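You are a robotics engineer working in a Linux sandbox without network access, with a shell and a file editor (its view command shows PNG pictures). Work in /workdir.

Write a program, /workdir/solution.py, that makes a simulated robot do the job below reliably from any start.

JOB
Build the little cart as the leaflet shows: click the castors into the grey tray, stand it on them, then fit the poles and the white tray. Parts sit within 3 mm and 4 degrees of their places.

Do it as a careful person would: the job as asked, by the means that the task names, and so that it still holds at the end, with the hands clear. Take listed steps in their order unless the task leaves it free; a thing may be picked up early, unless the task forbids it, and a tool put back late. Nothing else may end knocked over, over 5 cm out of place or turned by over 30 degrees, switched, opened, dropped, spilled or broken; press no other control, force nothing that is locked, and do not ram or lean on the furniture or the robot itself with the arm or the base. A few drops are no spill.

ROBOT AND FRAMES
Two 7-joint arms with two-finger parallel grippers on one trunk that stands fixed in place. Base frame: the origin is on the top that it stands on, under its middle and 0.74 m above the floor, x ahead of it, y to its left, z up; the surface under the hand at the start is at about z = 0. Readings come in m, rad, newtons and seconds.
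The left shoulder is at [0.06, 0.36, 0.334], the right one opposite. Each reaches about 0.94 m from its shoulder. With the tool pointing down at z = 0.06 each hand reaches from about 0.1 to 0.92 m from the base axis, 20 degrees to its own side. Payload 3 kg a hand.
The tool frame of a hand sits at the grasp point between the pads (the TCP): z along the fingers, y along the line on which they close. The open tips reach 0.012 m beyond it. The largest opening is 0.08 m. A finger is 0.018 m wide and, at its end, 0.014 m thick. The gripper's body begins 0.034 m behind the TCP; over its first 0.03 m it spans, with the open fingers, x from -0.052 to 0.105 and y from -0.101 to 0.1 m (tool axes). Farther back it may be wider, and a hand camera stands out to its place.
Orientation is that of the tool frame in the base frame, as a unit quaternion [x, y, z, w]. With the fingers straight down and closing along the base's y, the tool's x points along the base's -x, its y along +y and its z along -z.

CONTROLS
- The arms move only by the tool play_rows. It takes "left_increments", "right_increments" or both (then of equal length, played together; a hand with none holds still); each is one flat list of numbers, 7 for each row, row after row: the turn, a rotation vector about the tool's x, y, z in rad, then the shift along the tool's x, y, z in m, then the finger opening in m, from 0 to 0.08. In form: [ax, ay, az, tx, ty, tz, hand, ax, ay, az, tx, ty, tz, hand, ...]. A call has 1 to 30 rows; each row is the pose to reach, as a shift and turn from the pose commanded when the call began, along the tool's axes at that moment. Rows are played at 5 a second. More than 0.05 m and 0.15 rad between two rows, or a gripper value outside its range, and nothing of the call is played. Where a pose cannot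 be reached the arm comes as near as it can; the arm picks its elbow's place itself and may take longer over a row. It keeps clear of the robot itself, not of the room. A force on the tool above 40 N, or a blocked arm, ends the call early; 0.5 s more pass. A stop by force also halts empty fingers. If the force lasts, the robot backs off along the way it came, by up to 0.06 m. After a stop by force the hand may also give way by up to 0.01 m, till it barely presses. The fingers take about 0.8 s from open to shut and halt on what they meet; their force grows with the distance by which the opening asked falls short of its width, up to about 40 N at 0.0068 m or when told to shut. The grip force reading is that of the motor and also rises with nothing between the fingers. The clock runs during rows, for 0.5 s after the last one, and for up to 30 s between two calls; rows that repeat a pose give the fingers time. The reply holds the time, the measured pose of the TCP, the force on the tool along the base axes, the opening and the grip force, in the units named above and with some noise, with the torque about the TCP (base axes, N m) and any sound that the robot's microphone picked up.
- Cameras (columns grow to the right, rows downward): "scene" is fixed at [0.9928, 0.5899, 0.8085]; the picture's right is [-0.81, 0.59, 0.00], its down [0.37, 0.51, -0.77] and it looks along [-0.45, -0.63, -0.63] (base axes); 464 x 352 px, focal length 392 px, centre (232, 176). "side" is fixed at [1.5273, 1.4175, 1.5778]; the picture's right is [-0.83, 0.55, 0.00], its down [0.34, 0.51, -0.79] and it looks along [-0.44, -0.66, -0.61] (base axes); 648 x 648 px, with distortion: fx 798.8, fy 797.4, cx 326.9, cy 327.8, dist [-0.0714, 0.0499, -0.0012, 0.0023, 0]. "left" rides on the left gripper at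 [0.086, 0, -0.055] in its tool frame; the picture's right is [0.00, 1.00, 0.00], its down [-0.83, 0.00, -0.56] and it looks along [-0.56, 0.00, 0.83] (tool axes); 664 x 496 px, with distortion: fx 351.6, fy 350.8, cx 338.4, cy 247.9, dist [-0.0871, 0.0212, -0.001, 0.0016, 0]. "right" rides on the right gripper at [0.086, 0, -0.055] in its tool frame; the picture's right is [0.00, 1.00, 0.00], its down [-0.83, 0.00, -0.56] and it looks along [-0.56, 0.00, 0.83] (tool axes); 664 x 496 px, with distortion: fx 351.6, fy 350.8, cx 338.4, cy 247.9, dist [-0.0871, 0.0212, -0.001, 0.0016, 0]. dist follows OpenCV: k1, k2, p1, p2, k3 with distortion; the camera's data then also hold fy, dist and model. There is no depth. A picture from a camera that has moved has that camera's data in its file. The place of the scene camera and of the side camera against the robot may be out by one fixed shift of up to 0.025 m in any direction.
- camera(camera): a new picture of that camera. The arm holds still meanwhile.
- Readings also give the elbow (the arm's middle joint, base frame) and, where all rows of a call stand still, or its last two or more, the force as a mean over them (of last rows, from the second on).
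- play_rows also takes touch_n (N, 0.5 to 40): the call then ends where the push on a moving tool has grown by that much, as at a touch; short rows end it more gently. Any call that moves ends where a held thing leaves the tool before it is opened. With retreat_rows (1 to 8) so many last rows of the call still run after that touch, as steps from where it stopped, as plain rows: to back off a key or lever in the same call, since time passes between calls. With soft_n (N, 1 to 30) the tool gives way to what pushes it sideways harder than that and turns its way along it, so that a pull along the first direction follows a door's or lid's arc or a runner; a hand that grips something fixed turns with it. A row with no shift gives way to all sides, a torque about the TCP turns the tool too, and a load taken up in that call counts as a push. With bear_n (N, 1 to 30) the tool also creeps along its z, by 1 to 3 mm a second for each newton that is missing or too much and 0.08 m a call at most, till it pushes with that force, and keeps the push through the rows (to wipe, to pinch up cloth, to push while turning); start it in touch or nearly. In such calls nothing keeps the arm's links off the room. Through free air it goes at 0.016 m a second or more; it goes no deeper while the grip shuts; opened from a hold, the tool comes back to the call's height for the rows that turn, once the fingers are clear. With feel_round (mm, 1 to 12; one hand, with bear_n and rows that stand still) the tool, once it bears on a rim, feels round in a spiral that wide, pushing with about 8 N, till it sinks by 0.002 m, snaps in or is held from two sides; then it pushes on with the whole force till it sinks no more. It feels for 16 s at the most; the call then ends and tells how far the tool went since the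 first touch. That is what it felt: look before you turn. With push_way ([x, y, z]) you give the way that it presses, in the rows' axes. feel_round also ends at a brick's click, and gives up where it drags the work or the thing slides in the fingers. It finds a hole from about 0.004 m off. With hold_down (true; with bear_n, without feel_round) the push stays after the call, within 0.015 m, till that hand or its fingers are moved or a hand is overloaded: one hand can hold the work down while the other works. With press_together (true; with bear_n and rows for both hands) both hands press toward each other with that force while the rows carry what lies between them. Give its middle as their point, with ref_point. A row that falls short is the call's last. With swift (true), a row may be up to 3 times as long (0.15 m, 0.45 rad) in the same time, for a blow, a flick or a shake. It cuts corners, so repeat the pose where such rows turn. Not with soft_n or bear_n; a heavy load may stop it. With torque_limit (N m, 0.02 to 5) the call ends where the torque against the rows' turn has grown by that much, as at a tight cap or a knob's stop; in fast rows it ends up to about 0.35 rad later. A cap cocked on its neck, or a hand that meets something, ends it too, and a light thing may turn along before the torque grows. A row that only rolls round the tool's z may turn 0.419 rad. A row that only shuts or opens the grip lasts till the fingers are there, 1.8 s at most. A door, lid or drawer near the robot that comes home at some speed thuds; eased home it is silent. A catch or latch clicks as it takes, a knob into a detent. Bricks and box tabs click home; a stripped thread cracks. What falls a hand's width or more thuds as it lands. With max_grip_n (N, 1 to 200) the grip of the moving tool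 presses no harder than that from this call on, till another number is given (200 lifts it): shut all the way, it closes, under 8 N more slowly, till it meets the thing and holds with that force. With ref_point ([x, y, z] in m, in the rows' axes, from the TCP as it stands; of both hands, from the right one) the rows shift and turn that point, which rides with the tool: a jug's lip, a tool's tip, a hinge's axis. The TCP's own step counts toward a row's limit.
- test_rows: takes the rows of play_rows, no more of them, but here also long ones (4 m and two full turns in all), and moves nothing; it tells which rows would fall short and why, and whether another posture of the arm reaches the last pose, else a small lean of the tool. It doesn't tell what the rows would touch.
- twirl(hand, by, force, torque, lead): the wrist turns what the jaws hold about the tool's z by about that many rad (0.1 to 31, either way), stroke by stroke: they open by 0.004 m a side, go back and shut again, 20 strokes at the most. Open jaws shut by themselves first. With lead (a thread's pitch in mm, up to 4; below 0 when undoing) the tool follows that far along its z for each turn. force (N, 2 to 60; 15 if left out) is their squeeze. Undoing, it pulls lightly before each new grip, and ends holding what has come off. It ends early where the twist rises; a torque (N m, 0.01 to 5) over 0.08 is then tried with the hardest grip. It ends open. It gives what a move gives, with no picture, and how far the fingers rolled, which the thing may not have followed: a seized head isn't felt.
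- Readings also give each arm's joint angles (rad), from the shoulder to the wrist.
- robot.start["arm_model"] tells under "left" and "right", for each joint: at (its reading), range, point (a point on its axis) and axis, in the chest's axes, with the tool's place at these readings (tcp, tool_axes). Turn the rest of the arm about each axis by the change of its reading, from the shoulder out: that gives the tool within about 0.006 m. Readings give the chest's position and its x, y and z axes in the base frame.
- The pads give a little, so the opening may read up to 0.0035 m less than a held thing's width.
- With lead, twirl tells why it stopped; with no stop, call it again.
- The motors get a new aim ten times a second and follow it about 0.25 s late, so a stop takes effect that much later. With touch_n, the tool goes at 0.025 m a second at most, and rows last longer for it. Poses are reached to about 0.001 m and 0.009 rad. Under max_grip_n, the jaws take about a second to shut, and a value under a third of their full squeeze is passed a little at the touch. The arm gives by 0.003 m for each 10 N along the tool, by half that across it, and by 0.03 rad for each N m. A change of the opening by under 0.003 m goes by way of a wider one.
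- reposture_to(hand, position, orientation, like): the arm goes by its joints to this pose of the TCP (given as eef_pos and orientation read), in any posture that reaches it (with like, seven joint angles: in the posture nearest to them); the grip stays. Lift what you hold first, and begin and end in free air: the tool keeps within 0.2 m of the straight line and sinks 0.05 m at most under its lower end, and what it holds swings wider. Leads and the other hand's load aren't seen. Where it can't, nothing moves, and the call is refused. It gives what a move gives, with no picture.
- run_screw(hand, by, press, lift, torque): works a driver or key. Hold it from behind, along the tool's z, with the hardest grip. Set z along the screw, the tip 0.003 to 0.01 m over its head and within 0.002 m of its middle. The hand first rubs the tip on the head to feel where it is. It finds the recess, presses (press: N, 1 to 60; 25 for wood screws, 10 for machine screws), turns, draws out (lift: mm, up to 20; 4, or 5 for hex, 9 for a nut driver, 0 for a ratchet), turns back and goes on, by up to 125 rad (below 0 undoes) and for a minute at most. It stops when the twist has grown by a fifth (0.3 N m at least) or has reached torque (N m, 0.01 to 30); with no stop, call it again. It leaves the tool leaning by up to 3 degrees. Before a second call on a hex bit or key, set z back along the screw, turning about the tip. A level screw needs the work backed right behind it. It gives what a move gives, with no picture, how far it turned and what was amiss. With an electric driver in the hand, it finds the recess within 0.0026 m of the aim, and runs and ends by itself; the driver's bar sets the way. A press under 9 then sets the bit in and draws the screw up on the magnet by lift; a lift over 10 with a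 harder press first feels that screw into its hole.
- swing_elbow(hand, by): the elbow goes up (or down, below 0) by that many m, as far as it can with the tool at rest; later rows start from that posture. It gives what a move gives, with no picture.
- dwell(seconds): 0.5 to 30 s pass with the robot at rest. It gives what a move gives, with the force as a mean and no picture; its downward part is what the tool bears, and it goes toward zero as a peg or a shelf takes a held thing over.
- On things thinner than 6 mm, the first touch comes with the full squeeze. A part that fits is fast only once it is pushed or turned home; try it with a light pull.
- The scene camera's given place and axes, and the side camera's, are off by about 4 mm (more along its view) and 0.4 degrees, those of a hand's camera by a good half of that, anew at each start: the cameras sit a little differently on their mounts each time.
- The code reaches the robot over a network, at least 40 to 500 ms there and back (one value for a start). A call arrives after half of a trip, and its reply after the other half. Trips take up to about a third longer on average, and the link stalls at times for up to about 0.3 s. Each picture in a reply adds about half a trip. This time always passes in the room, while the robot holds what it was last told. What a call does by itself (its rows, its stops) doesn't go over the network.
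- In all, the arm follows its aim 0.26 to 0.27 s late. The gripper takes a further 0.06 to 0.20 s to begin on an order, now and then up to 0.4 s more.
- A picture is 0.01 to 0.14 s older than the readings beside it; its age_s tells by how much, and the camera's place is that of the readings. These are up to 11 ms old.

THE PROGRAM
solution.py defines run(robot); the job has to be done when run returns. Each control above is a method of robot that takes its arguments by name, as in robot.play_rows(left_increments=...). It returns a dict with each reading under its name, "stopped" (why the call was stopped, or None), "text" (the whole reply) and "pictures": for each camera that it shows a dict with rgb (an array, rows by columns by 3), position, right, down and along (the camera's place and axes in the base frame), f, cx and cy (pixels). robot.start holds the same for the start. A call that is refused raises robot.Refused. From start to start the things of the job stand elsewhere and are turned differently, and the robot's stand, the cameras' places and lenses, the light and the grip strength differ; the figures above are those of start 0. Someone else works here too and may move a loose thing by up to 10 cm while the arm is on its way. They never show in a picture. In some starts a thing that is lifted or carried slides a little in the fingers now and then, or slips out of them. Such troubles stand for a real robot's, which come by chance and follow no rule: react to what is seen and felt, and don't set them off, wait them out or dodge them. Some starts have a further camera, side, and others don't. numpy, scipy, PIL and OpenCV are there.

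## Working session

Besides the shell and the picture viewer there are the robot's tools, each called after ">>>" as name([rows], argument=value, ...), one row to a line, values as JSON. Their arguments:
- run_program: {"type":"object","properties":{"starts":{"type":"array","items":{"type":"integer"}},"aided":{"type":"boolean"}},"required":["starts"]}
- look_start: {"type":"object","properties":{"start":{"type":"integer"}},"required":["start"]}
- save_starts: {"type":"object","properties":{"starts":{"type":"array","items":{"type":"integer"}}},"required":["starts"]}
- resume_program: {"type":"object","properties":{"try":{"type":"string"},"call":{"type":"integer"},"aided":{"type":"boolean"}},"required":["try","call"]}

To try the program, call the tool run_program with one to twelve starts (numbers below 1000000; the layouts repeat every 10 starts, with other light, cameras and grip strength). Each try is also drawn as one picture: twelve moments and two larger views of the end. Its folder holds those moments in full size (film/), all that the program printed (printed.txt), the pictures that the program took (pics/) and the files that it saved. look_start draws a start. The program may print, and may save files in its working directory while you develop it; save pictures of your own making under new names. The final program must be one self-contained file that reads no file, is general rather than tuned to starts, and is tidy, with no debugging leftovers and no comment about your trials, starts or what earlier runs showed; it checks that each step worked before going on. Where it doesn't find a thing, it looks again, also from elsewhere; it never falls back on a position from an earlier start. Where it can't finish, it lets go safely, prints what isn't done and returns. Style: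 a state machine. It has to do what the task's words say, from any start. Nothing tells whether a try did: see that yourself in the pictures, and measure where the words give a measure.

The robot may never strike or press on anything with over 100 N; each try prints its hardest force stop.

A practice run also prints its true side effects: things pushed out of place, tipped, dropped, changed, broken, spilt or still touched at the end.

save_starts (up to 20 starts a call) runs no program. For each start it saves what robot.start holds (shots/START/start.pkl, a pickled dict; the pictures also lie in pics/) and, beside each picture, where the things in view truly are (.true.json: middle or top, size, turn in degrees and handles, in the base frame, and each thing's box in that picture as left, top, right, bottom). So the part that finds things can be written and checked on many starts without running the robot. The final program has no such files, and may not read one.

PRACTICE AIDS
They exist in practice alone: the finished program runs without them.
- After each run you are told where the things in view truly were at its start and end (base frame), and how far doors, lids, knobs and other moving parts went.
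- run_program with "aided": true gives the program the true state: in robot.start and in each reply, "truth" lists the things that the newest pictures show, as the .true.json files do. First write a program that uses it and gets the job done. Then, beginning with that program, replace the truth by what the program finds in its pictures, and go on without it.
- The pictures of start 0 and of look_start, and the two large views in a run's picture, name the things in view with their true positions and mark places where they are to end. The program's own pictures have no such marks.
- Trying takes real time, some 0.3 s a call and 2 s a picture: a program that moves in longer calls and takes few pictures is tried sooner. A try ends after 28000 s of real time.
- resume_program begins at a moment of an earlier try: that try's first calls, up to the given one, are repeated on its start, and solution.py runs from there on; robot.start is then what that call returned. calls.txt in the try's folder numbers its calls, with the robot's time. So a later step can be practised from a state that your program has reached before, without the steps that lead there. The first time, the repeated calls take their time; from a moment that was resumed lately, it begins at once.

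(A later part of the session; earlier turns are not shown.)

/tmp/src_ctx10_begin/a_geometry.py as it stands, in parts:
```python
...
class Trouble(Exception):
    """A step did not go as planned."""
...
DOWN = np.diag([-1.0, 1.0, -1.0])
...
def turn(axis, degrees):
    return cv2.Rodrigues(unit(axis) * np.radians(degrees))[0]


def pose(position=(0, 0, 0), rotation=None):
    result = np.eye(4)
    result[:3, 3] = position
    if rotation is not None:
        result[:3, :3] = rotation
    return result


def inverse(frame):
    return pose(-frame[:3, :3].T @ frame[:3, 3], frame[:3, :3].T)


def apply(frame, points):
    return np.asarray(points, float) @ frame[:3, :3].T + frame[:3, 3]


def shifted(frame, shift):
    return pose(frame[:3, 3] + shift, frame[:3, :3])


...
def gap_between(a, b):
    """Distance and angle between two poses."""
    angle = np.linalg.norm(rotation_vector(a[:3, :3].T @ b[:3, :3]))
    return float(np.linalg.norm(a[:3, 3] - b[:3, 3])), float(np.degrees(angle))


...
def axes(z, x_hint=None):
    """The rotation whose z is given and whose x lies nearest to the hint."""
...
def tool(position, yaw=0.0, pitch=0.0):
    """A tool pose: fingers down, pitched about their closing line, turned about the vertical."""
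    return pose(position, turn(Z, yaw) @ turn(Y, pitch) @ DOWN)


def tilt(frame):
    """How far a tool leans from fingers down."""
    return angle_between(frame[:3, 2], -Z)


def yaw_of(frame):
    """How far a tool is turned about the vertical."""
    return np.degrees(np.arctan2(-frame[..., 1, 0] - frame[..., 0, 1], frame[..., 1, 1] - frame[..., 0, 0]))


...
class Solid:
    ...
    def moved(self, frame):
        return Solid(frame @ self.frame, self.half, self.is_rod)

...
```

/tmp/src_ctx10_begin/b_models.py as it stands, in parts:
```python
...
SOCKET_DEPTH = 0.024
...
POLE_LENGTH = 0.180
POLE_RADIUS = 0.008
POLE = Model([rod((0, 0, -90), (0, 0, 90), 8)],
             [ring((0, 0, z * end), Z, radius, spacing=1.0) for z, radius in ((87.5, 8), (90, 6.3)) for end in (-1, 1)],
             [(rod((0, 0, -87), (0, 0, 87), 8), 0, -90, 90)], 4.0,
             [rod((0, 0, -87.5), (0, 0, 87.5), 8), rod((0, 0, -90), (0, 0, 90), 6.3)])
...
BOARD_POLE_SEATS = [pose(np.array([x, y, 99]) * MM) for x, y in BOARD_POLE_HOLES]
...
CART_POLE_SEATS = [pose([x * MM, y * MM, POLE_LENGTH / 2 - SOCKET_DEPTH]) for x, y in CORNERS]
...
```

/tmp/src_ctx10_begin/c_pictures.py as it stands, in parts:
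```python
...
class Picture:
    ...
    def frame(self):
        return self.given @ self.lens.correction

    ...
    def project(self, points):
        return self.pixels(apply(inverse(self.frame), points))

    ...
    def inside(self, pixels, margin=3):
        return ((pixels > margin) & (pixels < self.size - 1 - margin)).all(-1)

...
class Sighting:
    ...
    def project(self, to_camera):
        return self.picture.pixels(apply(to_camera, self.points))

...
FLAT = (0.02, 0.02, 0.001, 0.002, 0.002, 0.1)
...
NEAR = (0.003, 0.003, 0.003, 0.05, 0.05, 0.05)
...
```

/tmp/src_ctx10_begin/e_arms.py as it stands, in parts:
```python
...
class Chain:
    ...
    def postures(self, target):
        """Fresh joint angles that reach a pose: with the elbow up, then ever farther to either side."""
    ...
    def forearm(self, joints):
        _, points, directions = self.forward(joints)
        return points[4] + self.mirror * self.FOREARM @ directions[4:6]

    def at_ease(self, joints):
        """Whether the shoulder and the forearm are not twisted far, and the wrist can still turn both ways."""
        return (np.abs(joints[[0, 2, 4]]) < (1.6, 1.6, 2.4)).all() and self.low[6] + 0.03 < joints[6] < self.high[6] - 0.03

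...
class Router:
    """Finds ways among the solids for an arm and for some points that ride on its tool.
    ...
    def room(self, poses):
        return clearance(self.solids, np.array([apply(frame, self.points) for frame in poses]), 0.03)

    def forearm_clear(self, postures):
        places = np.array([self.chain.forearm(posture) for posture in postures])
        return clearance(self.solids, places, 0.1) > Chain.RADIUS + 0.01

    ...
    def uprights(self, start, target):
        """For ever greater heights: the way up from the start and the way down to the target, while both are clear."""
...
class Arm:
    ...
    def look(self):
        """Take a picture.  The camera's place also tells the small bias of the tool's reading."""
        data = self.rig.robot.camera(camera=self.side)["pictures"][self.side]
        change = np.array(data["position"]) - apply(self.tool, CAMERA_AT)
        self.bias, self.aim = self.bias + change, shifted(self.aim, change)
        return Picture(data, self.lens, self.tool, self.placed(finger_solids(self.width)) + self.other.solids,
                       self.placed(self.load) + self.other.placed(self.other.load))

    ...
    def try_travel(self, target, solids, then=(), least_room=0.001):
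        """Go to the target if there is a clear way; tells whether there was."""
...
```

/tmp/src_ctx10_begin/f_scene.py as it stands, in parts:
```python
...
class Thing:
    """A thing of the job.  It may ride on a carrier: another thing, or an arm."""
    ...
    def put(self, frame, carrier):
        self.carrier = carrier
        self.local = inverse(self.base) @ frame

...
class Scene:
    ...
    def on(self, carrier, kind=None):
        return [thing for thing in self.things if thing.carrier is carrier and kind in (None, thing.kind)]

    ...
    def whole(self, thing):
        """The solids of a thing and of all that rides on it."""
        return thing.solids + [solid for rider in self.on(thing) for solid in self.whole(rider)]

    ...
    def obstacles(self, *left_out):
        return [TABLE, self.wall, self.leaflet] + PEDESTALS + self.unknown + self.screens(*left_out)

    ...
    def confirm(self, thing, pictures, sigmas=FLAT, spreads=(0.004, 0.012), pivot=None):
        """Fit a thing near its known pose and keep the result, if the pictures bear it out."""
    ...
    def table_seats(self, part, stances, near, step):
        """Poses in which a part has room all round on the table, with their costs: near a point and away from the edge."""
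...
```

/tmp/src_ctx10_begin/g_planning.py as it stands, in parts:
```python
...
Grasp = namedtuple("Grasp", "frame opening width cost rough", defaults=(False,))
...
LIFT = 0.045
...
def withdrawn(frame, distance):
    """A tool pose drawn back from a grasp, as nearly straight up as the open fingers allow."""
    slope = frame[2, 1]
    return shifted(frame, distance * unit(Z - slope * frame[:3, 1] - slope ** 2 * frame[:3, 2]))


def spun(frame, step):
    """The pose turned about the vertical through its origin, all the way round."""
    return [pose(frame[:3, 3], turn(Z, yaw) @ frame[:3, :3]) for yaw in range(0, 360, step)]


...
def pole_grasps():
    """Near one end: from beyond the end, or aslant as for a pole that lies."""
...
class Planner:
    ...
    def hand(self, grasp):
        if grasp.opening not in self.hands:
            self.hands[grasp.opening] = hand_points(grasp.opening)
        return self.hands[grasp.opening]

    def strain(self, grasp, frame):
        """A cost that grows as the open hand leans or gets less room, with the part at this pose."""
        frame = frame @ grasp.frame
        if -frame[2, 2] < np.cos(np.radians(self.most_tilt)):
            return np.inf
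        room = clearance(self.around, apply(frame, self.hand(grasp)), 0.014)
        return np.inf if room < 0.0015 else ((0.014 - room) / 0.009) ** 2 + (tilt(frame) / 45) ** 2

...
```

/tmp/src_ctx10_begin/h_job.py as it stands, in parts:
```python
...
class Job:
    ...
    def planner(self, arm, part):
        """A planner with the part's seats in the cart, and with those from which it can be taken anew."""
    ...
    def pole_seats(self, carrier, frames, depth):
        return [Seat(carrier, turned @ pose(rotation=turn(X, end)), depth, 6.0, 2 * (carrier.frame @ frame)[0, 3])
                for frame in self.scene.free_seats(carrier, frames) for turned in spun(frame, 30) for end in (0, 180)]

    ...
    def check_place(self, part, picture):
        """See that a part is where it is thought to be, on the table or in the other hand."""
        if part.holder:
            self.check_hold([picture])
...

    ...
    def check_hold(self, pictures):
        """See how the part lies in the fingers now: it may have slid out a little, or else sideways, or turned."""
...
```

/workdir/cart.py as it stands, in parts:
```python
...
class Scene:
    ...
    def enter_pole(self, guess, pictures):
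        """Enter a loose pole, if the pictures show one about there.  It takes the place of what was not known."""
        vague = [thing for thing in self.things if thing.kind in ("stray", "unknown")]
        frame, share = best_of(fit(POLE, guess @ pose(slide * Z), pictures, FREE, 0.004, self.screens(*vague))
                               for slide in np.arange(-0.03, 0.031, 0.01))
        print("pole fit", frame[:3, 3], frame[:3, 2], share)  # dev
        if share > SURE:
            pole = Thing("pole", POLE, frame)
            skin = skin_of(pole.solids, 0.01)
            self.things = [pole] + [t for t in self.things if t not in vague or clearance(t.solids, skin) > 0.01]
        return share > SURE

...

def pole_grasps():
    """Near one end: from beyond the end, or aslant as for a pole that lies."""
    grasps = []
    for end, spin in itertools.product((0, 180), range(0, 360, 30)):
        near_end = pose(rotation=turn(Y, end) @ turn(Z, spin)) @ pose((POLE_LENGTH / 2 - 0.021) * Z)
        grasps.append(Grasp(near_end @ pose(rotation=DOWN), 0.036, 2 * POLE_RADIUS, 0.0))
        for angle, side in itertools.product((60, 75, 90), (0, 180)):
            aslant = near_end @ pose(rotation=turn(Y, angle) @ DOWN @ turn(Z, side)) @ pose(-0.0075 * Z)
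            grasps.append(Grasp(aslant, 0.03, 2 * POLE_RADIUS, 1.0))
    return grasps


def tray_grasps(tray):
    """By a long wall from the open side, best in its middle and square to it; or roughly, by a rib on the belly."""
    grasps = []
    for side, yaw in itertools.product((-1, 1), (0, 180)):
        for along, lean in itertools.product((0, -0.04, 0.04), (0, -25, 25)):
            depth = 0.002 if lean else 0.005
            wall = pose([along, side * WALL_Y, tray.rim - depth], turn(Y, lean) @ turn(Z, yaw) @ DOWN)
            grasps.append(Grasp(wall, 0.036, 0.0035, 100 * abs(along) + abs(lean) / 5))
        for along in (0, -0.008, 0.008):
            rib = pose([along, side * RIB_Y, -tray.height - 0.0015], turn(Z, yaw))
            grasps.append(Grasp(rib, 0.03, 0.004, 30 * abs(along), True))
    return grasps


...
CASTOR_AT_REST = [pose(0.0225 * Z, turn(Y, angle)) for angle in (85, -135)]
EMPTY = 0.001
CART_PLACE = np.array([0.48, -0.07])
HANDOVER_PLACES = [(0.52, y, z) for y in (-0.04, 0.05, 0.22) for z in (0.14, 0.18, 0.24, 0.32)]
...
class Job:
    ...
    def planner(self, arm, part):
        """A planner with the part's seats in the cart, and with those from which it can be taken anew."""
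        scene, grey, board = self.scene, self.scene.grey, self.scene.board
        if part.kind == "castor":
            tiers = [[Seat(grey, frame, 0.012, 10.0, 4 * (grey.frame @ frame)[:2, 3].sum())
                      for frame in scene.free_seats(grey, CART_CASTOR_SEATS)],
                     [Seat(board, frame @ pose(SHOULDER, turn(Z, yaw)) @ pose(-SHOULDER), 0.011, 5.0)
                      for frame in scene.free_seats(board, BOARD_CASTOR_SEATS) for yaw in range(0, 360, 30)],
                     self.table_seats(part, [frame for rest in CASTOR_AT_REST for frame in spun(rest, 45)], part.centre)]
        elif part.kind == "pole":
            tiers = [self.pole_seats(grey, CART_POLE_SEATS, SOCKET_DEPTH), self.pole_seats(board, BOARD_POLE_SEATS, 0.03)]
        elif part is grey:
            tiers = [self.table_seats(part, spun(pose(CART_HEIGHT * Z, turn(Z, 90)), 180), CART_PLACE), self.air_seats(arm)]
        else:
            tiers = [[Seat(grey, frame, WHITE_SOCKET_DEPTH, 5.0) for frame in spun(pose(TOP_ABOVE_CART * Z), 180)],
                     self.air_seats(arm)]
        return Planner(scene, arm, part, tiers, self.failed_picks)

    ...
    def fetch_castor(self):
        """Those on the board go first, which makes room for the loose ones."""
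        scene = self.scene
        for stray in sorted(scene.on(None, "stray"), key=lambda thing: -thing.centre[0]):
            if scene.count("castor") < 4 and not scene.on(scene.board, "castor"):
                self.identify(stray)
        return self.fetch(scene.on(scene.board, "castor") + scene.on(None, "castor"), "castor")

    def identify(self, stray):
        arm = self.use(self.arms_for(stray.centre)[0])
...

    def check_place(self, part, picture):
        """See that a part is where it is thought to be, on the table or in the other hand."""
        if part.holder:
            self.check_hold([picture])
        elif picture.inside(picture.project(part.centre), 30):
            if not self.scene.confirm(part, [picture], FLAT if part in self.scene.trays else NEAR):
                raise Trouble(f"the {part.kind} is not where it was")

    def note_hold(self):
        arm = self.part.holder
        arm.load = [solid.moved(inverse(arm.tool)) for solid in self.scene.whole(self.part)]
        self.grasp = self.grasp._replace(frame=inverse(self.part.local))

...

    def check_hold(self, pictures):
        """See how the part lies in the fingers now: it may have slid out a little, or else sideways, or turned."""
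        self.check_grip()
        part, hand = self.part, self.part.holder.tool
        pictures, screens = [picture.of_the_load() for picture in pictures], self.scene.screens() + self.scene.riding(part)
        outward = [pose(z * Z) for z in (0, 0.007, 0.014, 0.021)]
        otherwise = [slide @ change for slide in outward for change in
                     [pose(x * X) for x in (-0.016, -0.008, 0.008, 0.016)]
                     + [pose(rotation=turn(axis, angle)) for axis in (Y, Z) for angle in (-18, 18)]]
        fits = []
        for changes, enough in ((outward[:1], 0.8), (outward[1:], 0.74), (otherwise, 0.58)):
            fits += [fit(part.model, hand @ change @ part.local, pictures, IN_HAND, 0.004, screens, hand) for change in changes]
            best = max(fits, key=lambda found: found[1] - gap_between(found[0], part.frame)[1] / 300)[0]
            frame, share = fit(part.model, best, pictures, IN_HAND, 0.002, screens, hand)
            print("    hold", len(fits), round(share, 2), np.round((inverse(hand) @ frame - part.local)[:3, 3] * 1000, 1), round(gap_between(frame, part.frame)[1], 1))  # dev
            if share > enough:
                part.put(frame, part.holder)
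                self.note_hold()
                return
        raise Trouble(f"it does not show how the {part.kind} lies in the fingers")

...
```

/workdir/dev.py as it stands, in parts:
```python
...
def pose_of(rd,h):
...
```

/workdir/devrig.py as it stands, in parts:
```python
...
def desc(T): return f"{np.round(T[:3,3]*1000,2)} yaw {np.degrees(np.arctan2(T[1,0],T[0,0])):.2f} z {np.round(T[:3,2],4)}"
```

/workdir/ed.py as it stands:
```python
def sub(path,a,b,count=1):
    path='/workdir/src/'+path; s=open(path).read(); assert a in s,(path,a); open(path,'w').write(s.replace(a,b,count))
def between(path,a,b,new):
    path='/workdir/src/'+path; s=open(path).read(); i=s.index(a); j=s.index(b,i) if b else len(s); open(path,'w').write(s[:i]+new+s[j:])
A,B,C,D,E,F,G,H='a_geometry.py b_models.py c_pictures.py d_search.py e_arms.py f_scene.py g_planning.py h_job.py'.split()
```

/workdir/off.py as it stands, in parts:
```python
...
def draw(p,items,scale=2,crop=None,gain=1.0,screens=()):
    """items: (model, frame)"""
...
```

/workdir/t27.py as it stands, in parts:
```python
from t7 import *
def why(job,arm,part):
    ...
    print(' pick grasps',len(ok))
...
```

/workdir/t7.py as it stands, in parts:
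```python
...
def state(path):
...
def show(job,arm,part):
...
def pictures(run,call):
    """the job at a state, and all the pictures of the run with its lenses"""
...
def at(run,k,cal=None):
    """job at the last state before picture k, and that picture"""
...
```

```bash
cd /workdir; cat devrig.py; ls runs/030_start21 | head -30; ls runs/030_start21/pics | head; df -h /workdir | tail -1
```

```text
"""dev wrapper: logs pictures, prints calls"""
import sys,os,pickle,time,atexit
sys.path.insert(0,'/workdir')
import numpy as np
np.set_printoptions(precision=4,suppress=True,linewidth=200)
class Spy:
    def __init__(s,robot,verbose=True,start=None):
        s._r=robot; s.Refused=robot.Refused; s.start=dict(robot.start); s.verbose=verbose; s.tag=''; s.n=0
        s.first=start
        s.rd=robot.start; s.f=open('log.pks','wb'); s.truth=robot.start.get('truth'); s.calls=0
    def camera(s,camera):
        r=s._r.camera(camera=camera); s.truth=r.get('truth'); s.calls+=1
        pickle.dump(dict(rd={k:v for k,v in s.rd.items() if k not in('pictures','arm_model')},pic=r['pictures'][camera],cam=camera,tag=s.tag,truth=r.get('truth'),call=s.calls),s.f); s.f.flush(); s.n+=1
        return r
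    def __getattr__(s,name):
        def call(**kw):
            r=getattr(s._r,name)(**kw); s.calls+=1
            if name=='test_rows': return r
            s.rd=r
            h=kw.get('hand') or ('left' if 'left_increments' in kw else 'right')
            extra=[l for l in r['text'].split('\n') if not l.startswith(('left','right','chest','t:','stops so far'))]
            opts={k:v for k,v in kw.items() if 'increments' not in k and k not in('hand','position','orientation','like')}
            if s.verbose or r['stopped'] or extra:
                print(f'  [{s.calls}]',name[:5],h[0],r['t'],opts or '',(r['stopped'] or '')[:70],r[h+'_eef_pos'],'F',r[h+'_wrist_force'],r[h+'_torque'],'g',r[h+'_grip_width'],[e[:150] for e in extra if e!=r['stopped']] or '')
            return r
        return call
    def tell(s,name):
        r=s.camera('scene'); out=[t for t in r['truth'] if name in t['name']]
        for t in out: print('   T',t['name'],t['centre'],t['yaw'],t['tilt'],t['foot_top_z'])
        return out
def resumed(robot,path,verbose=True):
    import cart
    st=pickle.load(open(path,'rb')); spy=Spy(robot,verbose); spy.start=st['start']; rig=cart.Rig(spy)
    rig.call('dwell',seconds=0.5)
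    for a,l in zip((rig.left,rig.right),st['lens']):
        a.lens=l; a.aim=a.tool; a.opening=0 if a.read('finger_force')>5 else min(0.08,a.width)
    return spy,rig,st
def cam(pos,yaw,pitch):
    import cart
    T=cart.tool([0,0,0],yaw,pitch); return cart.shifted(T,np.array(pos)-T[:3,:3]@cart.CAMERA_AT)
def desc(T): return f"{np.round(T[:3,3]*1000,2)} yaw {np.degrees(np.arctan2(T[1,0],T[0,0])):.2f} z {np.round(T[:3,2],4)}"
__pycache__
calls.txt
cart_used.py
film
film.png
log.pks
pics
printed.txt
solution.py
state0.pkl
state102.pkl
state109.pkl
state118.pkl
state119.pkl
state122.pkl
state132.pkl
state162.pkl
state174.pkl
state182.pkl
state189.pkl
state196.pkl
state206.pkl
state217.pkl
state226.pkl
state232.pkl
state235.pkl
state238.pkl
state249.pkl
state261.pkl
state269.pkl
000_left.json
000_left.png
000_right.json
000_right.png
000_scene.json
000_scene.png
000_side.json
000_side.png
002_left.json
002_left.png
/dev/vda        252G  6.8G   75G   9% /
```

```bash
cd /workdir; cat > t39.py <<'EOF'
from t7 import *
for run,call,ks in (('030_start27',143,(38,39)),('030_start21',337,(84,85)),('030_start21',309,(77,))):
    job,pics=pictures(run,call); g=job.scene.grey
    ps=[pics[k] for k in ks]; hand=dev.pose_of(ps[-1].rd,'left'); hand[:3,3]+=job.left.bias
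    T=hand@g.local; scr=[s.moved(T@inverse(g.frame)) for s in job.scene.whole(g)[len(g.solids):]]
    for p in ps: p.robot=list(p.robot)+[s.moved(hand) for s in HAND_SOLIDS]
    print(run,call,desc(T))
    for name,ch in (('nom',pose()),('x10',pose(0.01*X)),('x20',pose(0.02*X)),('z5',pose(0.005*Z)),('z10',pose(0.01*Z)),('z-10',pose(-0.01*Z)),('ry8',pose(rotation=turn(Y,8))),('ry15',pose(rotation=turn(Y,15))),('rx10',pose(rotation=turn(X,10)))):
        out=[]
        for sel in [ps]+[[p] for p in ps]:
          for spread in (0.004,0.012):
            f,s=fit(g.model,hand@ch@g.local,sel,IN_HAND,spread,scr,hand); d,a=gap_between(f,T); out.append(f'{s:.2f}({d*1000:4.1f},{a:4.1f})')
        print(f'  {name:5}',*out)
EOF
python t39.py
```

```text
030_start27 143 [519.5  -39.79 164.55] yaw 179.86 z [-0.002 -1.    -0.002]
  nom   0.65( 1.9, 0.3) 0.65( 1.9, 0.3) 0.62( 1.8, 0.4) 0.59( 2.5, 1.4) 0.65( 1.9, 0.4) 0.66( 1.9, 0.4)
  x10   0.51( 6.7, 0.3) 0.63( 2.1, 0.3) 0.55(10.9, 1.6) 0.52( 5.3, 0.7) 0.55( 6.1, 0.6) 0.56( 5.9, 0.6)
  x20   0.51(18.3, 1.3) 0.57( 4.4, 0.6) 0.52(16.9, 1.6) 0.39(17.3, 4.2) 0.51(19.1, 0.5) 0.47(20.4, 3.3)
  z5    0.64( 3.3, 0.9) 0.65( 1.9, 0.3) 0.56( 3.3, 0.7) 0.55( 3.3, 0.8) 0.64( 4.6, 1.8) 0.63( 4.4, 1.7)
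  z10   0.42( 8.6, 1.7) 0.64( 3.7, 1.1) 0.39(10.4, 1.9) 0.56( 3.8, 0.6) 0.38(10.5, 1.5) 0.60( 9.3, 4.2)
  z-10  0.45(11.8, 2.0) 0.64( 1.7, 0.4) 0.48(12.2, 1.3) 0.54( 3.1, 1.7) 0.44( 9.0, 1.3) 0.43( 7.8, 3.9)
  ry8   0.35( 4.7, 5.6) 0.65( 1.8, 0.3) 0.45( 5.9, 5.3) 0.53( 2.1, 1.8) 0.33( 5.0, 6.7) 0.66( 1.6, 0.5)
  ry15  0.38(10.7,15.1) 0.31( 4.9, 6.9) 0.33(10.8,15.3) 0.34( 4.9, 7.8) 0.45(10.3,12.4) 0.33( 9.4,10.7)
  rx10  0.36( 9.5, 9.0) 0.62( 1.8, 0.5) 0.37( 9.4, 7.9) 0.47( 5.3, 3.7) 0.37( 9.3, 9.5) 0.56( 1.9, 0.8)
030_start21 337 [520.04 -38.91 163.31] yaw 179.94 z [-0.001 -1.     0.003]
  nom   0.59( 3.0, 0.7) 0.52( 2.2, 0.8) 0.58( 2.7, 0.7) 0.58( 2.7, 0.7) 0.59( 2.2, 0.6) 0.49( 1.9, 1.3)
  x10   0.60( 3.6, 0.6) 0.50( 4.0, 0.7) 0.56( 5.1, 0.7) 0.53( 7.1, 0.6) 0.55( 7.6, 0.5) 0.54( 8.6, 0.5)
  x20   0.48(20.4, 1.3) 0.44( 5.5, 0.6) 0.51(21.2, 0.8) 0.39(15.9, 2.4) 0.48(18.7, 1.5) 0.32(20.7, 2.5)
  z5    0.59( 3.1, 0.6) 0.52( 3.4, 0.7) 0.56( 3.8, 1.1) 0.56( 3.9, 1.1) 0.54( 4.5, 1.4) 0.38( 5.0, 3.3)
  z10   0.42( 5.8, 1.4) 0.51( 3.5, 0.7) 0.35( 9.9, 0.7) 0.53( 5.4, 1.9) 0.38( 9.7, 1.2) 0.35(10.2, 5.6)
  z-10  0.52(11.0, 1.2) 0.58( 2.8, 0.8) 0.53(11.2, 2.1) 0.55( 3.1, 1.9) 0.40( 9.9, 1.0) 0.52( 6.6, 3.1)
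  ry8   0.44( 4.1, 6.8) 0.43( 3.2, 4.9) 0.34( 3.4, 6.1) 0.58( 2.9, 0.8) 0.33( 6.1, 7.9) 0.24( 5.0, 5.7)
  ry15  0.36( 9.5,13.2) 0.34( 5.0, 8.8) 0.34(10.9,15.0) 0.36( 3.6, 4.4) 0.47(10.9,13.4) 0.26(10.5,11.8)
  rx10  0.28( 7.7, 7.5) 0.31( 5.6, 4.8) 0.25( 7.9, 7.9) 0.33( 5.3, 5.8) 0.32( 9.0, 9.3) 0.29( 6.9, 7.0)
030_start21 309 [520.23 -39.71 164.64] yaw -179.94 z [ 0.001 -1.     0.007]
  nom   0.55( 1.7, 1.0) 0.51( 2.1, 1.2) 0.55( 1.7, 1.0) 0.51( 2.1, 1.2)
  x10   0.46( 6.6, 0.5) 0.47( 4.5, 0.6) 0.46( 6.6, 0.5) 0.47( 4.5, 0.6)
  x20   0.47(19.9, 0.9) 0.35(15.6, 2.9) 0.47(19.9, 0.9) 0.35(15.6, 2.9)
  z5    0.54( 1.6, 0.7) 0.53( 1.8, 0.5) 0.54( 1.6, 0.7) 0.53( 1.8, 0.5)
  z10   0.35(10.6, 1.3) 0.52( 2.6, 0.3) 0.35(10.6, 1.3) 0.52( 2.6, 0.3)
  z-10  0.47(11.9, 0.8) 0.53( 5.4, 1.3) 0.47(11.9, 0.8) 0.53( 5.4, 1.3)
  ry8   0.40( 8.2, 6.4) 0.49( 2.2, 1.5) 0.40( 8.2, 6.4) 0.49( 2.2, 1.5)
  ry15  0.33(11.6,14.7) 0.33( 5.0, 7.1) 0.33(11.6,14.7) 0.33( 5.0, 7.1)
  rx10  0.29( 8.4, 8.2) 0.42( 3.0, 3.3) 0.29( 8.4, 8.2) 0.42( 3.0, 3.3)
```

```bash
cd /workdir; cat > /tmp/e1.py <<'EOF'
from ed import *
sub(H,'''        scene = self.scene
        arm.opening = grasp.opening
        for distance in (0.14, LIFT):
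            target = part.frame @ grasp.frame
            if arm.try_travel(withdrawn(target, distance), scene.obstacles(), [target] * (distance == LIFT), 0.1 * distance):
                self.check_place(part, arm.look())
''','''        scene, pictures = self.scene, []
        arm.opening = grasp.opening
        for distance in (0.14, LIFT):
            target = part.frame @ grasp.frame
            if arm.try_travel(withdrawn(target, distance), scene.obstacles(), [target] * (distance == LIFT), 0.1 * distance):
                pictures.append(arm.look())
                self.check_place(part, pictures)
''')
between(H,'    def check_place(','    def note_hold','''    def check_place(self, part, pictures):
        """See that a part is where it is thought to be: on the table, or in the other hand with its shaded side showing."""
        if part.holder:
            self.check_hold(pictures, 0.35)
        elif pictures[-1].inside(pictures[-1].project(part.centre), 30):
            if not self.scene.confirm(part, pictures[-1:], FLAT if part in self.scene.trays else NEAR):
                raise Trouble(f"the {part.kind} is not where it was")

''')
sub(H,'def check_hold(self, pictures):','def check_hold(self, pictures, least_share=0.58):')
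sub(H,'(otherwise, 0.58)):','(otherwise, least_share)):')
sub(H,'best = max(fits, key=lambda found: found[1] - gap_between(found[0], part.frame)[1] / 300)[0]','best = max(fits, key=lambda found: found[1] - np.dot(gap_between(found[0], part.frame), (1.5, 1 / 300)))[0]')
EOF
PYTHONPATH=. python /tmp/e1.py; cat > t40.py <<'EOF'
from t7 import *
from t27 import why
for c in (300,325):
    job=state(f'030_start27/state{c}.pkl'); job.scene.unknown=[]
    print([(t.kind,np.round(t.centre,3)) for t in job.scene.things if t.carrier is None])
    part=job.scene.on(None,'pole')[0]
    for arm in (job.right,job.left):
        show(job,arm,part)
    why(job,job.right,part)
EOF
python t40.py
```

```text
[('pole', array([ 0.622, -0.301,  0.008])), ('board', array([ 0.509, -0.453,  0.001])), ('white tray', array([0.463, 0.212, 0.041])), ('grey tray', array([ 0.479, -0.069,  0.09 ]))]
right pole [ 0.6215 -0.3005  0.0085] [-0.8331 -0.552   0.0342] time 0.1 0.2 [24, 96] 168
left pole [ 0.6215 -0.3005  0.0085] [-0.8331 -0.552   0.0342] time 0.1 0.2 [24, 96] 168
right [ 0.6215 -0.3005  0.0085] x [ 0.5522 -0.8337 -0.005 ] y [0.0313 0.0147 0.9994] z [-0.8331 -0.552   0.0342] seats [24, 96]
 pick grasps 0
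[('pole', array([ 0.62 , -0.302,  0.008])), ('board', array([ 0.509, -0.453,  0.   ])), ('white tray', array([0.463, 0.212, 0.041])), ('grey tray', array([ 0.479, -0.069,  0.09 ]))]
right pole [ 0.6199 -0.3016  0.0078] [0.8343 0.5513 0.0018] time 0.1 7.4 [24, 96] 168
left pole [ 0.6199 -0.3016  0.0078] [0.8343 0.5513 0.0018] time 0.1 5.7 [24, 96] 168
right [ 0.6199 -0.3016  0.0078] x [ 0.5513 -0.8342 -0.0128] y [-0.0056  0.0117 -0.9999] z [0.8343 0.5513 0.0018] seats [24, 96]
 pick grasps 2
   2.48 tilt 1 yaw -147 (0.03, 0.016, 1.0, False) approach None seats [7, 30] 6.4
   2.48 tilt 1 yaw 33 (0.03, 0.016, 1.0, False) approach None seats [7, 30] 0.1
```

```bash
cd /workdir; cat > t41.py <<'EOF'
from t7 import *
job=state(f'030_start27/state325.pkl'); job.scene.unknown=[]
part=job.scene.on(None,'pole')[0]; arm=job.right
pl=job.planner(arm,part); start=part.frame
print('arm',desc(arm.aim),arm.joints,yaw_of(arm.aim),tilt(arm.aim))
for g in pl.grasps:
    if np.isfinite(pl.strain(g,start)):
        there=start@g.frame; solids=pl.around+pl.neighbour+[s.moved(start) for s in pl.own]
        r=Router(arm.chain,pl.hand(g),solids); tg=withdrawn(there,LIFT)
        print(desc(there),yaw_of(there),'room',r.room([there]),r.room([tg]),[round(r.room([shifted(tg,h*Z)]),3) for h in np.arange(0,0.3,0.03)])
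        for q in arm.chain.postures(tg): print('  ',q.round(2),arm.chain.at_ease(q),r.forearm_clear([q]))
        print('  uprights',len(list(r.uprights(arm.aim,tg))))
EOF
python t41.py
```

```text
arm [ 483.62 -380.31  295.98] yaw 29.98 z [ 0.613  0.352 -0.707] [-0.192 -0.496  0.129  2.81   1.34   0.468  1.419] -150.0567971466272 44.99966807186198
[ 677.47 -263.61   15.45] yaw 33.45 z [-0.006  0.012 -1.   ] -146.54458635014038 room 0.0030679805864194387 0.03 [0.03, 0.03, 0.03, 0.03, 0.03, 0.03, 0.03, 0.03, 0.03, 0.03]
   [ 0.13  0.64  0.02  1.91  0.    0.6  -3.58] False False
   [ 0.03  0.64  0.13  1.91 -0.11  0.6  -3.5 ] True False
   [ 0.15  0.64  0.    1.91  0.02  0.6  -3.59] False False
   [-0.2   0.68  0.36  1.9  -0.36  0.63 -3.35] True False
   [ 0.15  0.64  0.    1.91  0.02  0.6  -3.59] False False
  uprights 14
[ 677.47 -263.61   15.45] yaw -146.55 z [-0.006  0.012 -1.   ] 33.45541365003965 room 0.0030679805864192167 0.03 [0.03, 0.03, 0.03, 0.03, 0.03, 0.03, 0.03, 0.03, 0.03, 0.03]
   [ 0.15  0.64  0.01  1.91  0.02  0.6  -0.44] True False
   [-0.23  0.69  0.39  1.9  -0.4   0.64 -0.18] True False
   [ 0.52  0.68 -0.38  1.89  0.42  0.65 -0.71] True False
   [-0.46  0.78  0.64  1.87 -0.67  0.72 -0.02] True False
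   [ 0.75  0.77 -0.63  1.87  0.69  0.73 -0.86] True False
  uprights 14
```

```bash
cd /workdir; cat >> t41.py <<'EOF'
q=next(arm.chain.postures(tg)); f=arm.chain.forearm(q); print(f)
for s in solids:
    d=s.distance(f).min()
    if d<0.1: print(round(d,3),s.frame[:3,3],s.half,s.is_rod)
print(job.left.tool[:3,3])
EOF
python t41.py | tail -16
```

```text
   [-0.23  0.69  0.39  1.9  -0.4   0.64 -0.18] True False
   [ 0.52  0.68 -0.38  1.89  0.42  0.65 -0.71] True False
   [-0.46  0.78  0.64  1.87 -0.67  0.72 -0.02] True False
   [ 0.75  0.77 -0.63  1.87  0.69  0.73 -0.86] True False
  uprights 14
[[ 0.3867 -0.311   0.5738]
 [ 0.4199 -0.3057  0.5242]
 [ 0.4532 -0.3004  0.4745]
 [ 0.4823 -0.2655  0.4252]
 [ 0.5114 -0.2305  0.3759]
 [ 0.5453 -0.2099  0.3223]
 [ 0.5806 -0.1993  0.2686]
 [ 0.5869 -0.2438  0.268 ]
 [ 0.5924 -0.2834  0.2675]]
0.029 [ 0.5567 -0.192   0.1554] [0.008 0.008 0.09 ] True
[0.4509 0.4295 0.3798]
```

```bash
cd /workdir; cat > /tmp/e2.py <<'EOF'
from ed import *
between(G,'def pole_grasps():','def tray_grasps','''def pole_grasps():
    """Near an end: from beyond it, or aslant from the pole's x, which is up when it lies; else roughly, farther in."""
    grasps = []
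    for end in (0, 180):
        near_end = pose(rotation=turn(X, end)) @ pose((POLE_LENGTH / 2 - 0.021) * Z)
        grasps += [Grasp(frame @ pose(rotation=DOWN), 0.036, 2 * POLE_RADIUS, 0.0) for frame in spun(near_end, 30)]
        for inward, roll, lean, side in itertools.product((0, 0.045), (0, -15, 15), range(-30, 31, 15), (0, 180)):
            aslant = pose(-inward * Z, turn(Z, roll) @ turn(Y, 90 + lean) @ DOWN @ turn(Z, side))
            back = 0.007 + 0.00014 * abs(lean)
            grasps.append(Grasp(near_end @ aslant @ pose(-back * Z), 0.03, 2 * POLE_RADIUS,
                                1 + (abs(lean) + abs(roll)) / 30, bool(inward) or lean > 0))
    return grasps


''')
sub(F,'pole = Thing("pole", POLE, frame)','pole = Thing("pole", POLE, pose(frame[:3, 3], axes(frame[:3, 2], Z + 0.01 * X)))')
sub(H,'''            tiers = [self.pole_seats(grey, CART_POLE_SEATS, SOCKET_DEPTH), self.pole_seats(board, BOARD_POLE_SEATS, 0.03)]
''','''            tiers = [self.pole_seats(grey, CART_POLE_SEATS, SOCKET_DEPTH), self.pole_seats(board, BOARD_POLE_SEATS, 0.03),
                     self.table_seats(part, spun(POLE_AT_REST, 45), part.centre)]
''')
sub(H,'EMPTY = 0.001\n','POLE_AT_REST = pose(POLE_RADIUS * Z, turn(Y, -90))\nEMPTY = 0.001\n')
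EOF
PYTHONPATH=. python /tmp/e2.py; cat > t40.py <<'EOF'
from t7 import *
from t27 import why
for c in (300,325):
    job=state(f'030_start27/state{c}.pkl'); job.scene.unknown=[]
    part=job.scene.on(None,'pole')[0]; f=part.frame; part.put(pose(f[:3,3],axes(f[:3,2],Z)),None)
    for arm in (job.right,):
        show(job,arm,part)
    why(job,job.right,part)
job=state(f'030_start27/state215.pkl'); show(job,job.right,job.scene.on(job.scene.board,'pole')[0])
EOF
python t40.py; grep -A75 "== fetch_castor call 174" runs/030_start21/trace.txt | grep -v "^left\|^right" | cut -c1-220
```

```text
right pole [ 0.6215 -0.3005  0.0085] [-0.8331 -0.552   0.0342] time 0.2 25.4 [24, 96, 96] 132
   tilts 2 0 yaws 34 0 (0.03, 0.016, 1.0) seat None [ 0.58  -0.61   0.008] [-1.  0.  0.]
right [ 0.6215 -0.3005  0.0085] x [0.0285 0.0189 0.9994] y [-0.5524  0.8336  0.    ] z [-0.8331 -0.552   0.0342] seats [24, 96, 96]
 pick grasps 17
   2.24 tilt 2 yaw 34 (0.03, 0.016, 1.0, True) approach [-0.34  0.52  0.4   2.19 -0.42  0.54 -0.2 ] seats [11, 29] 4.4
   2.24 tilt 2 yaw -146 (0.03, 0.016, 1.0, True) approach None seats [12, 4] 2.9
   2.68 tilt 2 yaw 34 (0.03, 0.016, 1.0, True) approach None seats [12, 4] 0.1
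   2.68 tilt 2 yaw -146 (0.03, 0.016, 1.0, True) approach None seats [11, 29] 0.1
   2.71 tilt 13 yaw 34 (0.03, 0.016, 1.5, True) approach [-0.38  0.49  0.38  2.35 -0.28  0.15 -0.36] seats [7, 30] 0.1
   2.71 tilt 13 yaw -146 (0.03, 0.016, 1.5, True) approach [-0.35  0.48  0.37  2.36 -0.23  0.15 -3.54] seats [7, 15] 0.7
   2.9 tilt 17 yaw 34 (0.03, 0.016, 1.5, True) approach None seats [7, 0] 0.1
   2.9 tilt 17 yaw -146 (0.03, 0.016, 1.5, True) approach None seats [7, 8] 0.1
   3.13 tilt 13 yaw -146 (0.03, 0.016, 1.5, True) approach None seats [7, 0] 0.1
   3.13 tilt 13 yaw 34 (0.03, 0.016, 1.5, True) approach [-0.31  0.57  0.37  2.2  -0.32  0.22 -0.29] seats [7, 8] 0.2
   3.35 tilt 17 yaw -146 (0.03, 0.016, 1.5, True) approach None seats [7, 30] 0.1
   3.35 tilt 17 yaw 34 (0.03, 0.016, 1.5, True) approach None seats [7, 15] 0.1
   3.54 tilt 28 yaw -146 (0.03, 0.016, 2.0, True) approach None seats [10, 38] 0.9
   3.78 tilt 32 yaw 34 (0.03, 0.016, 2.0, True) approach None seats [8, 17] 0.1
   3.96 tilt 28 yaw -146 (0.03, 0.016, 2.0, True) approach None seats [8, 17] 0.1
   4.22 tilt 32 yaw -146 (0.03, 0.016, 2.0, True) approach None seats [10, 38] 0.1
   4.22 tilt 32 yaw 34 (0.03, 0.016, 2.0, True) approach None seats [10, 38] 0.1
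right pole [ 0.6199 -0.3016  0.0078] [0.8343 0.5513 0.0018] time 0.1 1.4 [24, 96, 98] 132
   tilts 30 60 yaws 33 60 (0.03, 0.016, 2.0) seat grey tray [0.5572 0.054  0.1554] [ 0.0012 -0.0002  1.    ]
right [ 0.6199 -0.3016  0.0078] x [-0.0015 -0.001   1.    ] y [ 0.5513 -0.8343  0.    ] z [0.8343 0.5513 0.0018] seats [24, 96, 98]
 pick grasps 26
   2.51 tilt 0 yaw -147 (0.03, 0.016, 1.0, False) approach None seats [7, 30] 4.6
   2.51 tilt 0 yaw 33 (0.03, 0.016, 1.0, False) approach None seats [7, 30] 0.1
   2.56 tilt 0 yaw -147 (0.03, 0.016, 1.0, True) approach None seats [12, 4] 5.7
   2.56 tilt 0 yaw 33 (0.03, 0.016, 1.0, True) approach [-0.07  0.47  0.14  2.24 -0.14  0.44 -0.4 ] seats [11, 29] 0.1
   3.15 tilt 15 yaw -147 (0.03, 0.016, 1.5, False) approach None seats [9, 32] 0.1
   3.15 tilt 15 yaw 33 (0.03, 0.016, 1.5, False) approach None seats [9, 32] 0.1
   3.16 tilt 15 yaw -147 (0.03, 0.016, 1.5, True) approach None seats [0, 0] 0.1
   3.16 tilt 15 yaw 33 (0.03, 0.016, 1.5, True) approach [-0.46  0.71  0.55  2.05 -0.67  0.3  -0.02] seats [0, 0] 0.1
   3.19 tilt 15 yaw 33 (0.03, 0.016, 1.5, True) approach None seats [7, 0] 0.1
   3.19 tilt 15 yaw -147 (0.03, 0.016, 1.5, True) approach None seats [7, 8] 0.1
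   3.2 tilt 15 yaw 33 (0.03, 0.016, 1.5, True) approach [-0.13  0.46  0.22  2.37  0.33  0.1  -0.85] seats [7, 30] 0.6
   3.2 tilt 15 yaw -147 (0.03, 0.016, 1.5, True) approach [-0.39  0.49  0.39  2.38 -0.24  0.09 -3.55] seats [7, 15] 1.0
   4.0 tilt 30 yaw -147 (0.03, 0.016, 2.0, False) approach None seats [12, 41] 0.1
   4.0 tilt 30 yaw 33 (0.03, 0.016, 2.0, False) approach [ 0.72  1.07 -0.73  1.35  0.42  1.42 -0.61] seats [12, 41] 0.1
   4.01 tilt 30 yaw -147 (0.03, 0.016, 2.0, True) approach None seats [2, 0] 0.1
   4.04 tilt 30 yaw 33 (0.03, 0.016, 2.0, True) approach None seats [8, 17] 0.1
   4.06 tilt 30 yaw -147 (0.03, 0.016, 2.0, True) approach None seats [10, 38] 0.3
right pole [ 0.4644 -0.4133  0.0999] [0.0048 0.0002 1.    ] time 0.1 4.3 [96, 0, 100] 132
   tilts 0 0 yaws 0 0 (0.036, 0.016, 0.0) seat grey tray [ 0.4009 -0.1918  0.1553] [ 0.0001 -0.0001  1.    ]
== fetch_castor call 174 pic 45 t 445 real 533 cpu 112
plan right castor [ 0.7082 -0.1949  0.0194] tilts 33 70 0.3 [ 0.6331 -0.438   0.052 ]
    fit castor pic45 [0.85] moved 1.0 1.7 -> [ 708.57 -194.24   20.11] yaw 81.53 z [0.1041 0.9747 0.1978]
    fit castor pic46 [0.76] moved 0.7 3.6 -> [ 708.47 -193.53   20.3 ] yaw 84.02 z [0.0986 0.9856 0.1376]
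== place call 182 pic 47 t 469 real 557 cpu 119
    hold 1 0.82 [ 1.1 -0.2  0.7] 5.0
    fit board pic47 [0.97] moved 1.0 0.0 -> [ 508.78 -403.78    0.76] yaw 0.05 z [ 0.0002 -0.0006  1.    ]
  miss [ 0.3  0.4 15.5]
  [187] play_ r 479.5 {'touch_n': 5.0} stopped in row 4 (right hand): the force on the tool changed by as muc [0.6353, -0.4373, 0.066] F [-1.0, 0.2, 0.1] [-0.02, 0.03, 0.0] g 0.0354 
  high 13.7 False [-1.   0.2  0.1]
  [188] play_ r 496.8 {'bear_n': 5.0, 'feel_round': 3, 'push_way': [-0.9070477415973562, 0.002947281655717035, 0.4210174675639689]}  [0.6339, -0.4347, 0.0659] F [0.3, -0.1, 3.9] [-0.06, 0.07, 0.01] g 0.0354 ['the right t
  felt [-1.3  2.2 13.6] False t: 496.8
== place call 189 pic 48 t 498 real 593 cpu 120
    hold 1 0.8 [-0.   0.1 -0.1] 0.2
    fit board pic48 [0.97] moved 0.5 0.0 -> [ 509.14 -403.9     0.51] yaw 0.06 z [ 0.0006 -0.0006  1.    ]
  miss [ 0.3 -1.  14.6]
  [194] play_ r 504.5 {'touch_n': 5.0} stopped in row 4 (right hand): the force on the tool changed by as muc [0.6358, -0.4382, 0.0661] F [0.3, -0.6, -0.1] [0.0, 0.01, -0.02] g 0.0354 
  high 13.6 False [ 0.3 -0.6 -0.1]
  [195] play_ r 521.6 {'bear_n': 5.0, 'feel_round': 3, 'push_way': [-0.905455456548, 0.00279588276669167, 0.4244320902653427]}  [0.6377, -0.4394, 0.066] F [0.7, -0.6, 4.1] [-0.02, 0.07, -0.01] g 0.0354 ['the right tool w
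  felt [ 2.5 -2.3 13.5] False t: 521.6
== place call 196 pic 49 t 523 real 621 cpu 121
    hold 1 0.78 [-0.7 -0.1  0.6] 1.1
    hold 4 0.8 [-1.6 -0.1  1.6] 4.4
    fit board pic50 [0.83] moved 0.3 0.0 -> [ 508.92 -403.71    0.61] yaw 0.09 z [ 0.0012 -0.0005  1.    ]
  miss [-0.   0.6 17. ]
  [204] play_ r 539.4 {'touch_n': 5.0} stopped in row 5 (right hand): the force on the tool changed by as muc [0.6362, -0.4363, 0.0666] F [0.1, -0.4, 0.7] [-0.02, 0.0, -0.01] g 0.0354 
  high 12.0 False [ 0.1 -0.4  0.7]
  [205] play_ r 556.6 {'bear_n': 5.0, 'feel_round': 3, 'push_way': [-0.8709343100626049, -0.00027529245872818435, 0.49139938112479997]}  [0.6337, -0.4359, 0.0667] F [-0.9, -1.7, 5.1] [-0.04, 0.03, 0.02] g 0.0354 ['the ri
  felt [-1.8  0.7 12.1] False t: 556.6
== place call 206 pic 51 t 558 real 665 cpu 123
    hold 1 0.73 [ 0.8 -0.1 -0.4] 10.2
    hold 4 0.73 [ 0.8 -0.1 -0.4] 10.2
    hold 36 0.79 [ 0.4 -0.1 -0.4] 0.3
    fit board pic52 [0.9] moved 0.4 0.0 -> [ 509.15 -403.81    0.35] yaw 0.10 z [ 0.0014 -0.0003  1.    ]
  miss [ 0.5  0.  15.5]
  [215] play_ r 590.5 {'touch_n': 5.0} stopped in row 4 (right hand): the force on the tool changed by as muc [0.6366, -0.4361, 0.0666] F [-1.0, -1.1, 0.8] [0.01, 0.03, 0.02] g 0.0354 
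  high 12.7 False [-1.  -1.1  0.8]
  [216] play_ r 607.6 {'bear_n': 5.0, 'feel_round': 3, 'push_way': [-0.868656654761392, -0.0006084841506167069, 0.4954142164752503]}  [0.6345, -0.435, 0.0666] F [0.0, -1.6, 4.0] [-0.04, 0.02, 0.0] g 0.0354 ['the right to
  felt [-1.   1.5 12.7] False t: 607.6
place: the castor does not go home
== recover call 217 pic 53 t 609 real 732 cpu 135
== survey call 217 pic 53 t 609 real 732 cpu 135
    fit board pic56 [0.95] moved 0.5 0.2 -> [ 509.13 -403.57   -0.12] yaw -0.14 z [0.0012 0.0002 1.    ]
    fit grey tray pic56 [0.92] moved 2.1 0.4 -> [498.43 -95.85   0.09] yaw 90.73 z [ 0.0006 -0.0007 -1.    ]
```

```bash
cd /workdir; cat > t42.py <<'EOF'
from t7 import *
ims=[]
for k,call in ((47,189),(48,196),(49,206),(50,206),(51,217),(52,217)):
    job=state(f'030_start21/state{call}.pkl'); _,p=at('030_start21',k); p.load=[]
    hand=dev.pose_of(p.rd,'right'); hand[:3,3]+=job.right.bias
    if p.hand=='right': hand=p.tool
    T=hand@job.part.local; b=job.scene.board
    c=p.project(apply(T,STEM_TIP)); print(k,p.hand,c,desc(T))
    half=110 if p.hand=='right' else 44
    im=draw(p,[(CASTOR,T),(BOARD,b.frame)],440/2/half,(c[0],c[1],half)); ims.append(cv2.resize(im,(440,440)))
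cv2.imwrite('v/a.png',np.vstack([np.hstack(ims[:3]),np.hstack(ims[3:])]))
EOF
python t42.py; grep "feel_round" runs/030_start21/trace.txt | cut -c230-500
```

```text
47 right [339.9037 367.4281] [ 632.63 -438.6    88.83] yaw -149.87 z [-0.078 -0.044 -0.996]
48 right [339.7917 367.0077] [ 632.34 -437.82   86.67] yaw -149.13 z [-0.005  0.001 -1.   ]
49 right [339.3168 359.0565] [ 631.7  -439.53   84.73] yaw -149.20 z [-0.063 -0.036 -0.997]
50 left [327.1074 222.0148] [ 631.8  -439.43   85.53] yaw -149.20 z [-0.063 -0.036 -0.997]
51 right [339.1779 358.3056] [ 632.65 -439.01   87.49] yaw -148.97 z [-0.005 -0.001 -1.   ]
52 left [329.4753 224.151 ] [ 632.65 -438.91   87.49] yaw -148.97 z [-0.005 -0.001 -1.   ]
since the first touch: [-0.0015, 0.0024, 0.0001]']
 the first touch: [0.0014, -0.0022, 0.0]']
went since the first touch: [-0.0026, 0.0005, 0.0]']
ince the first touch: [-0.0029, 0.0002, 0.0]']
```

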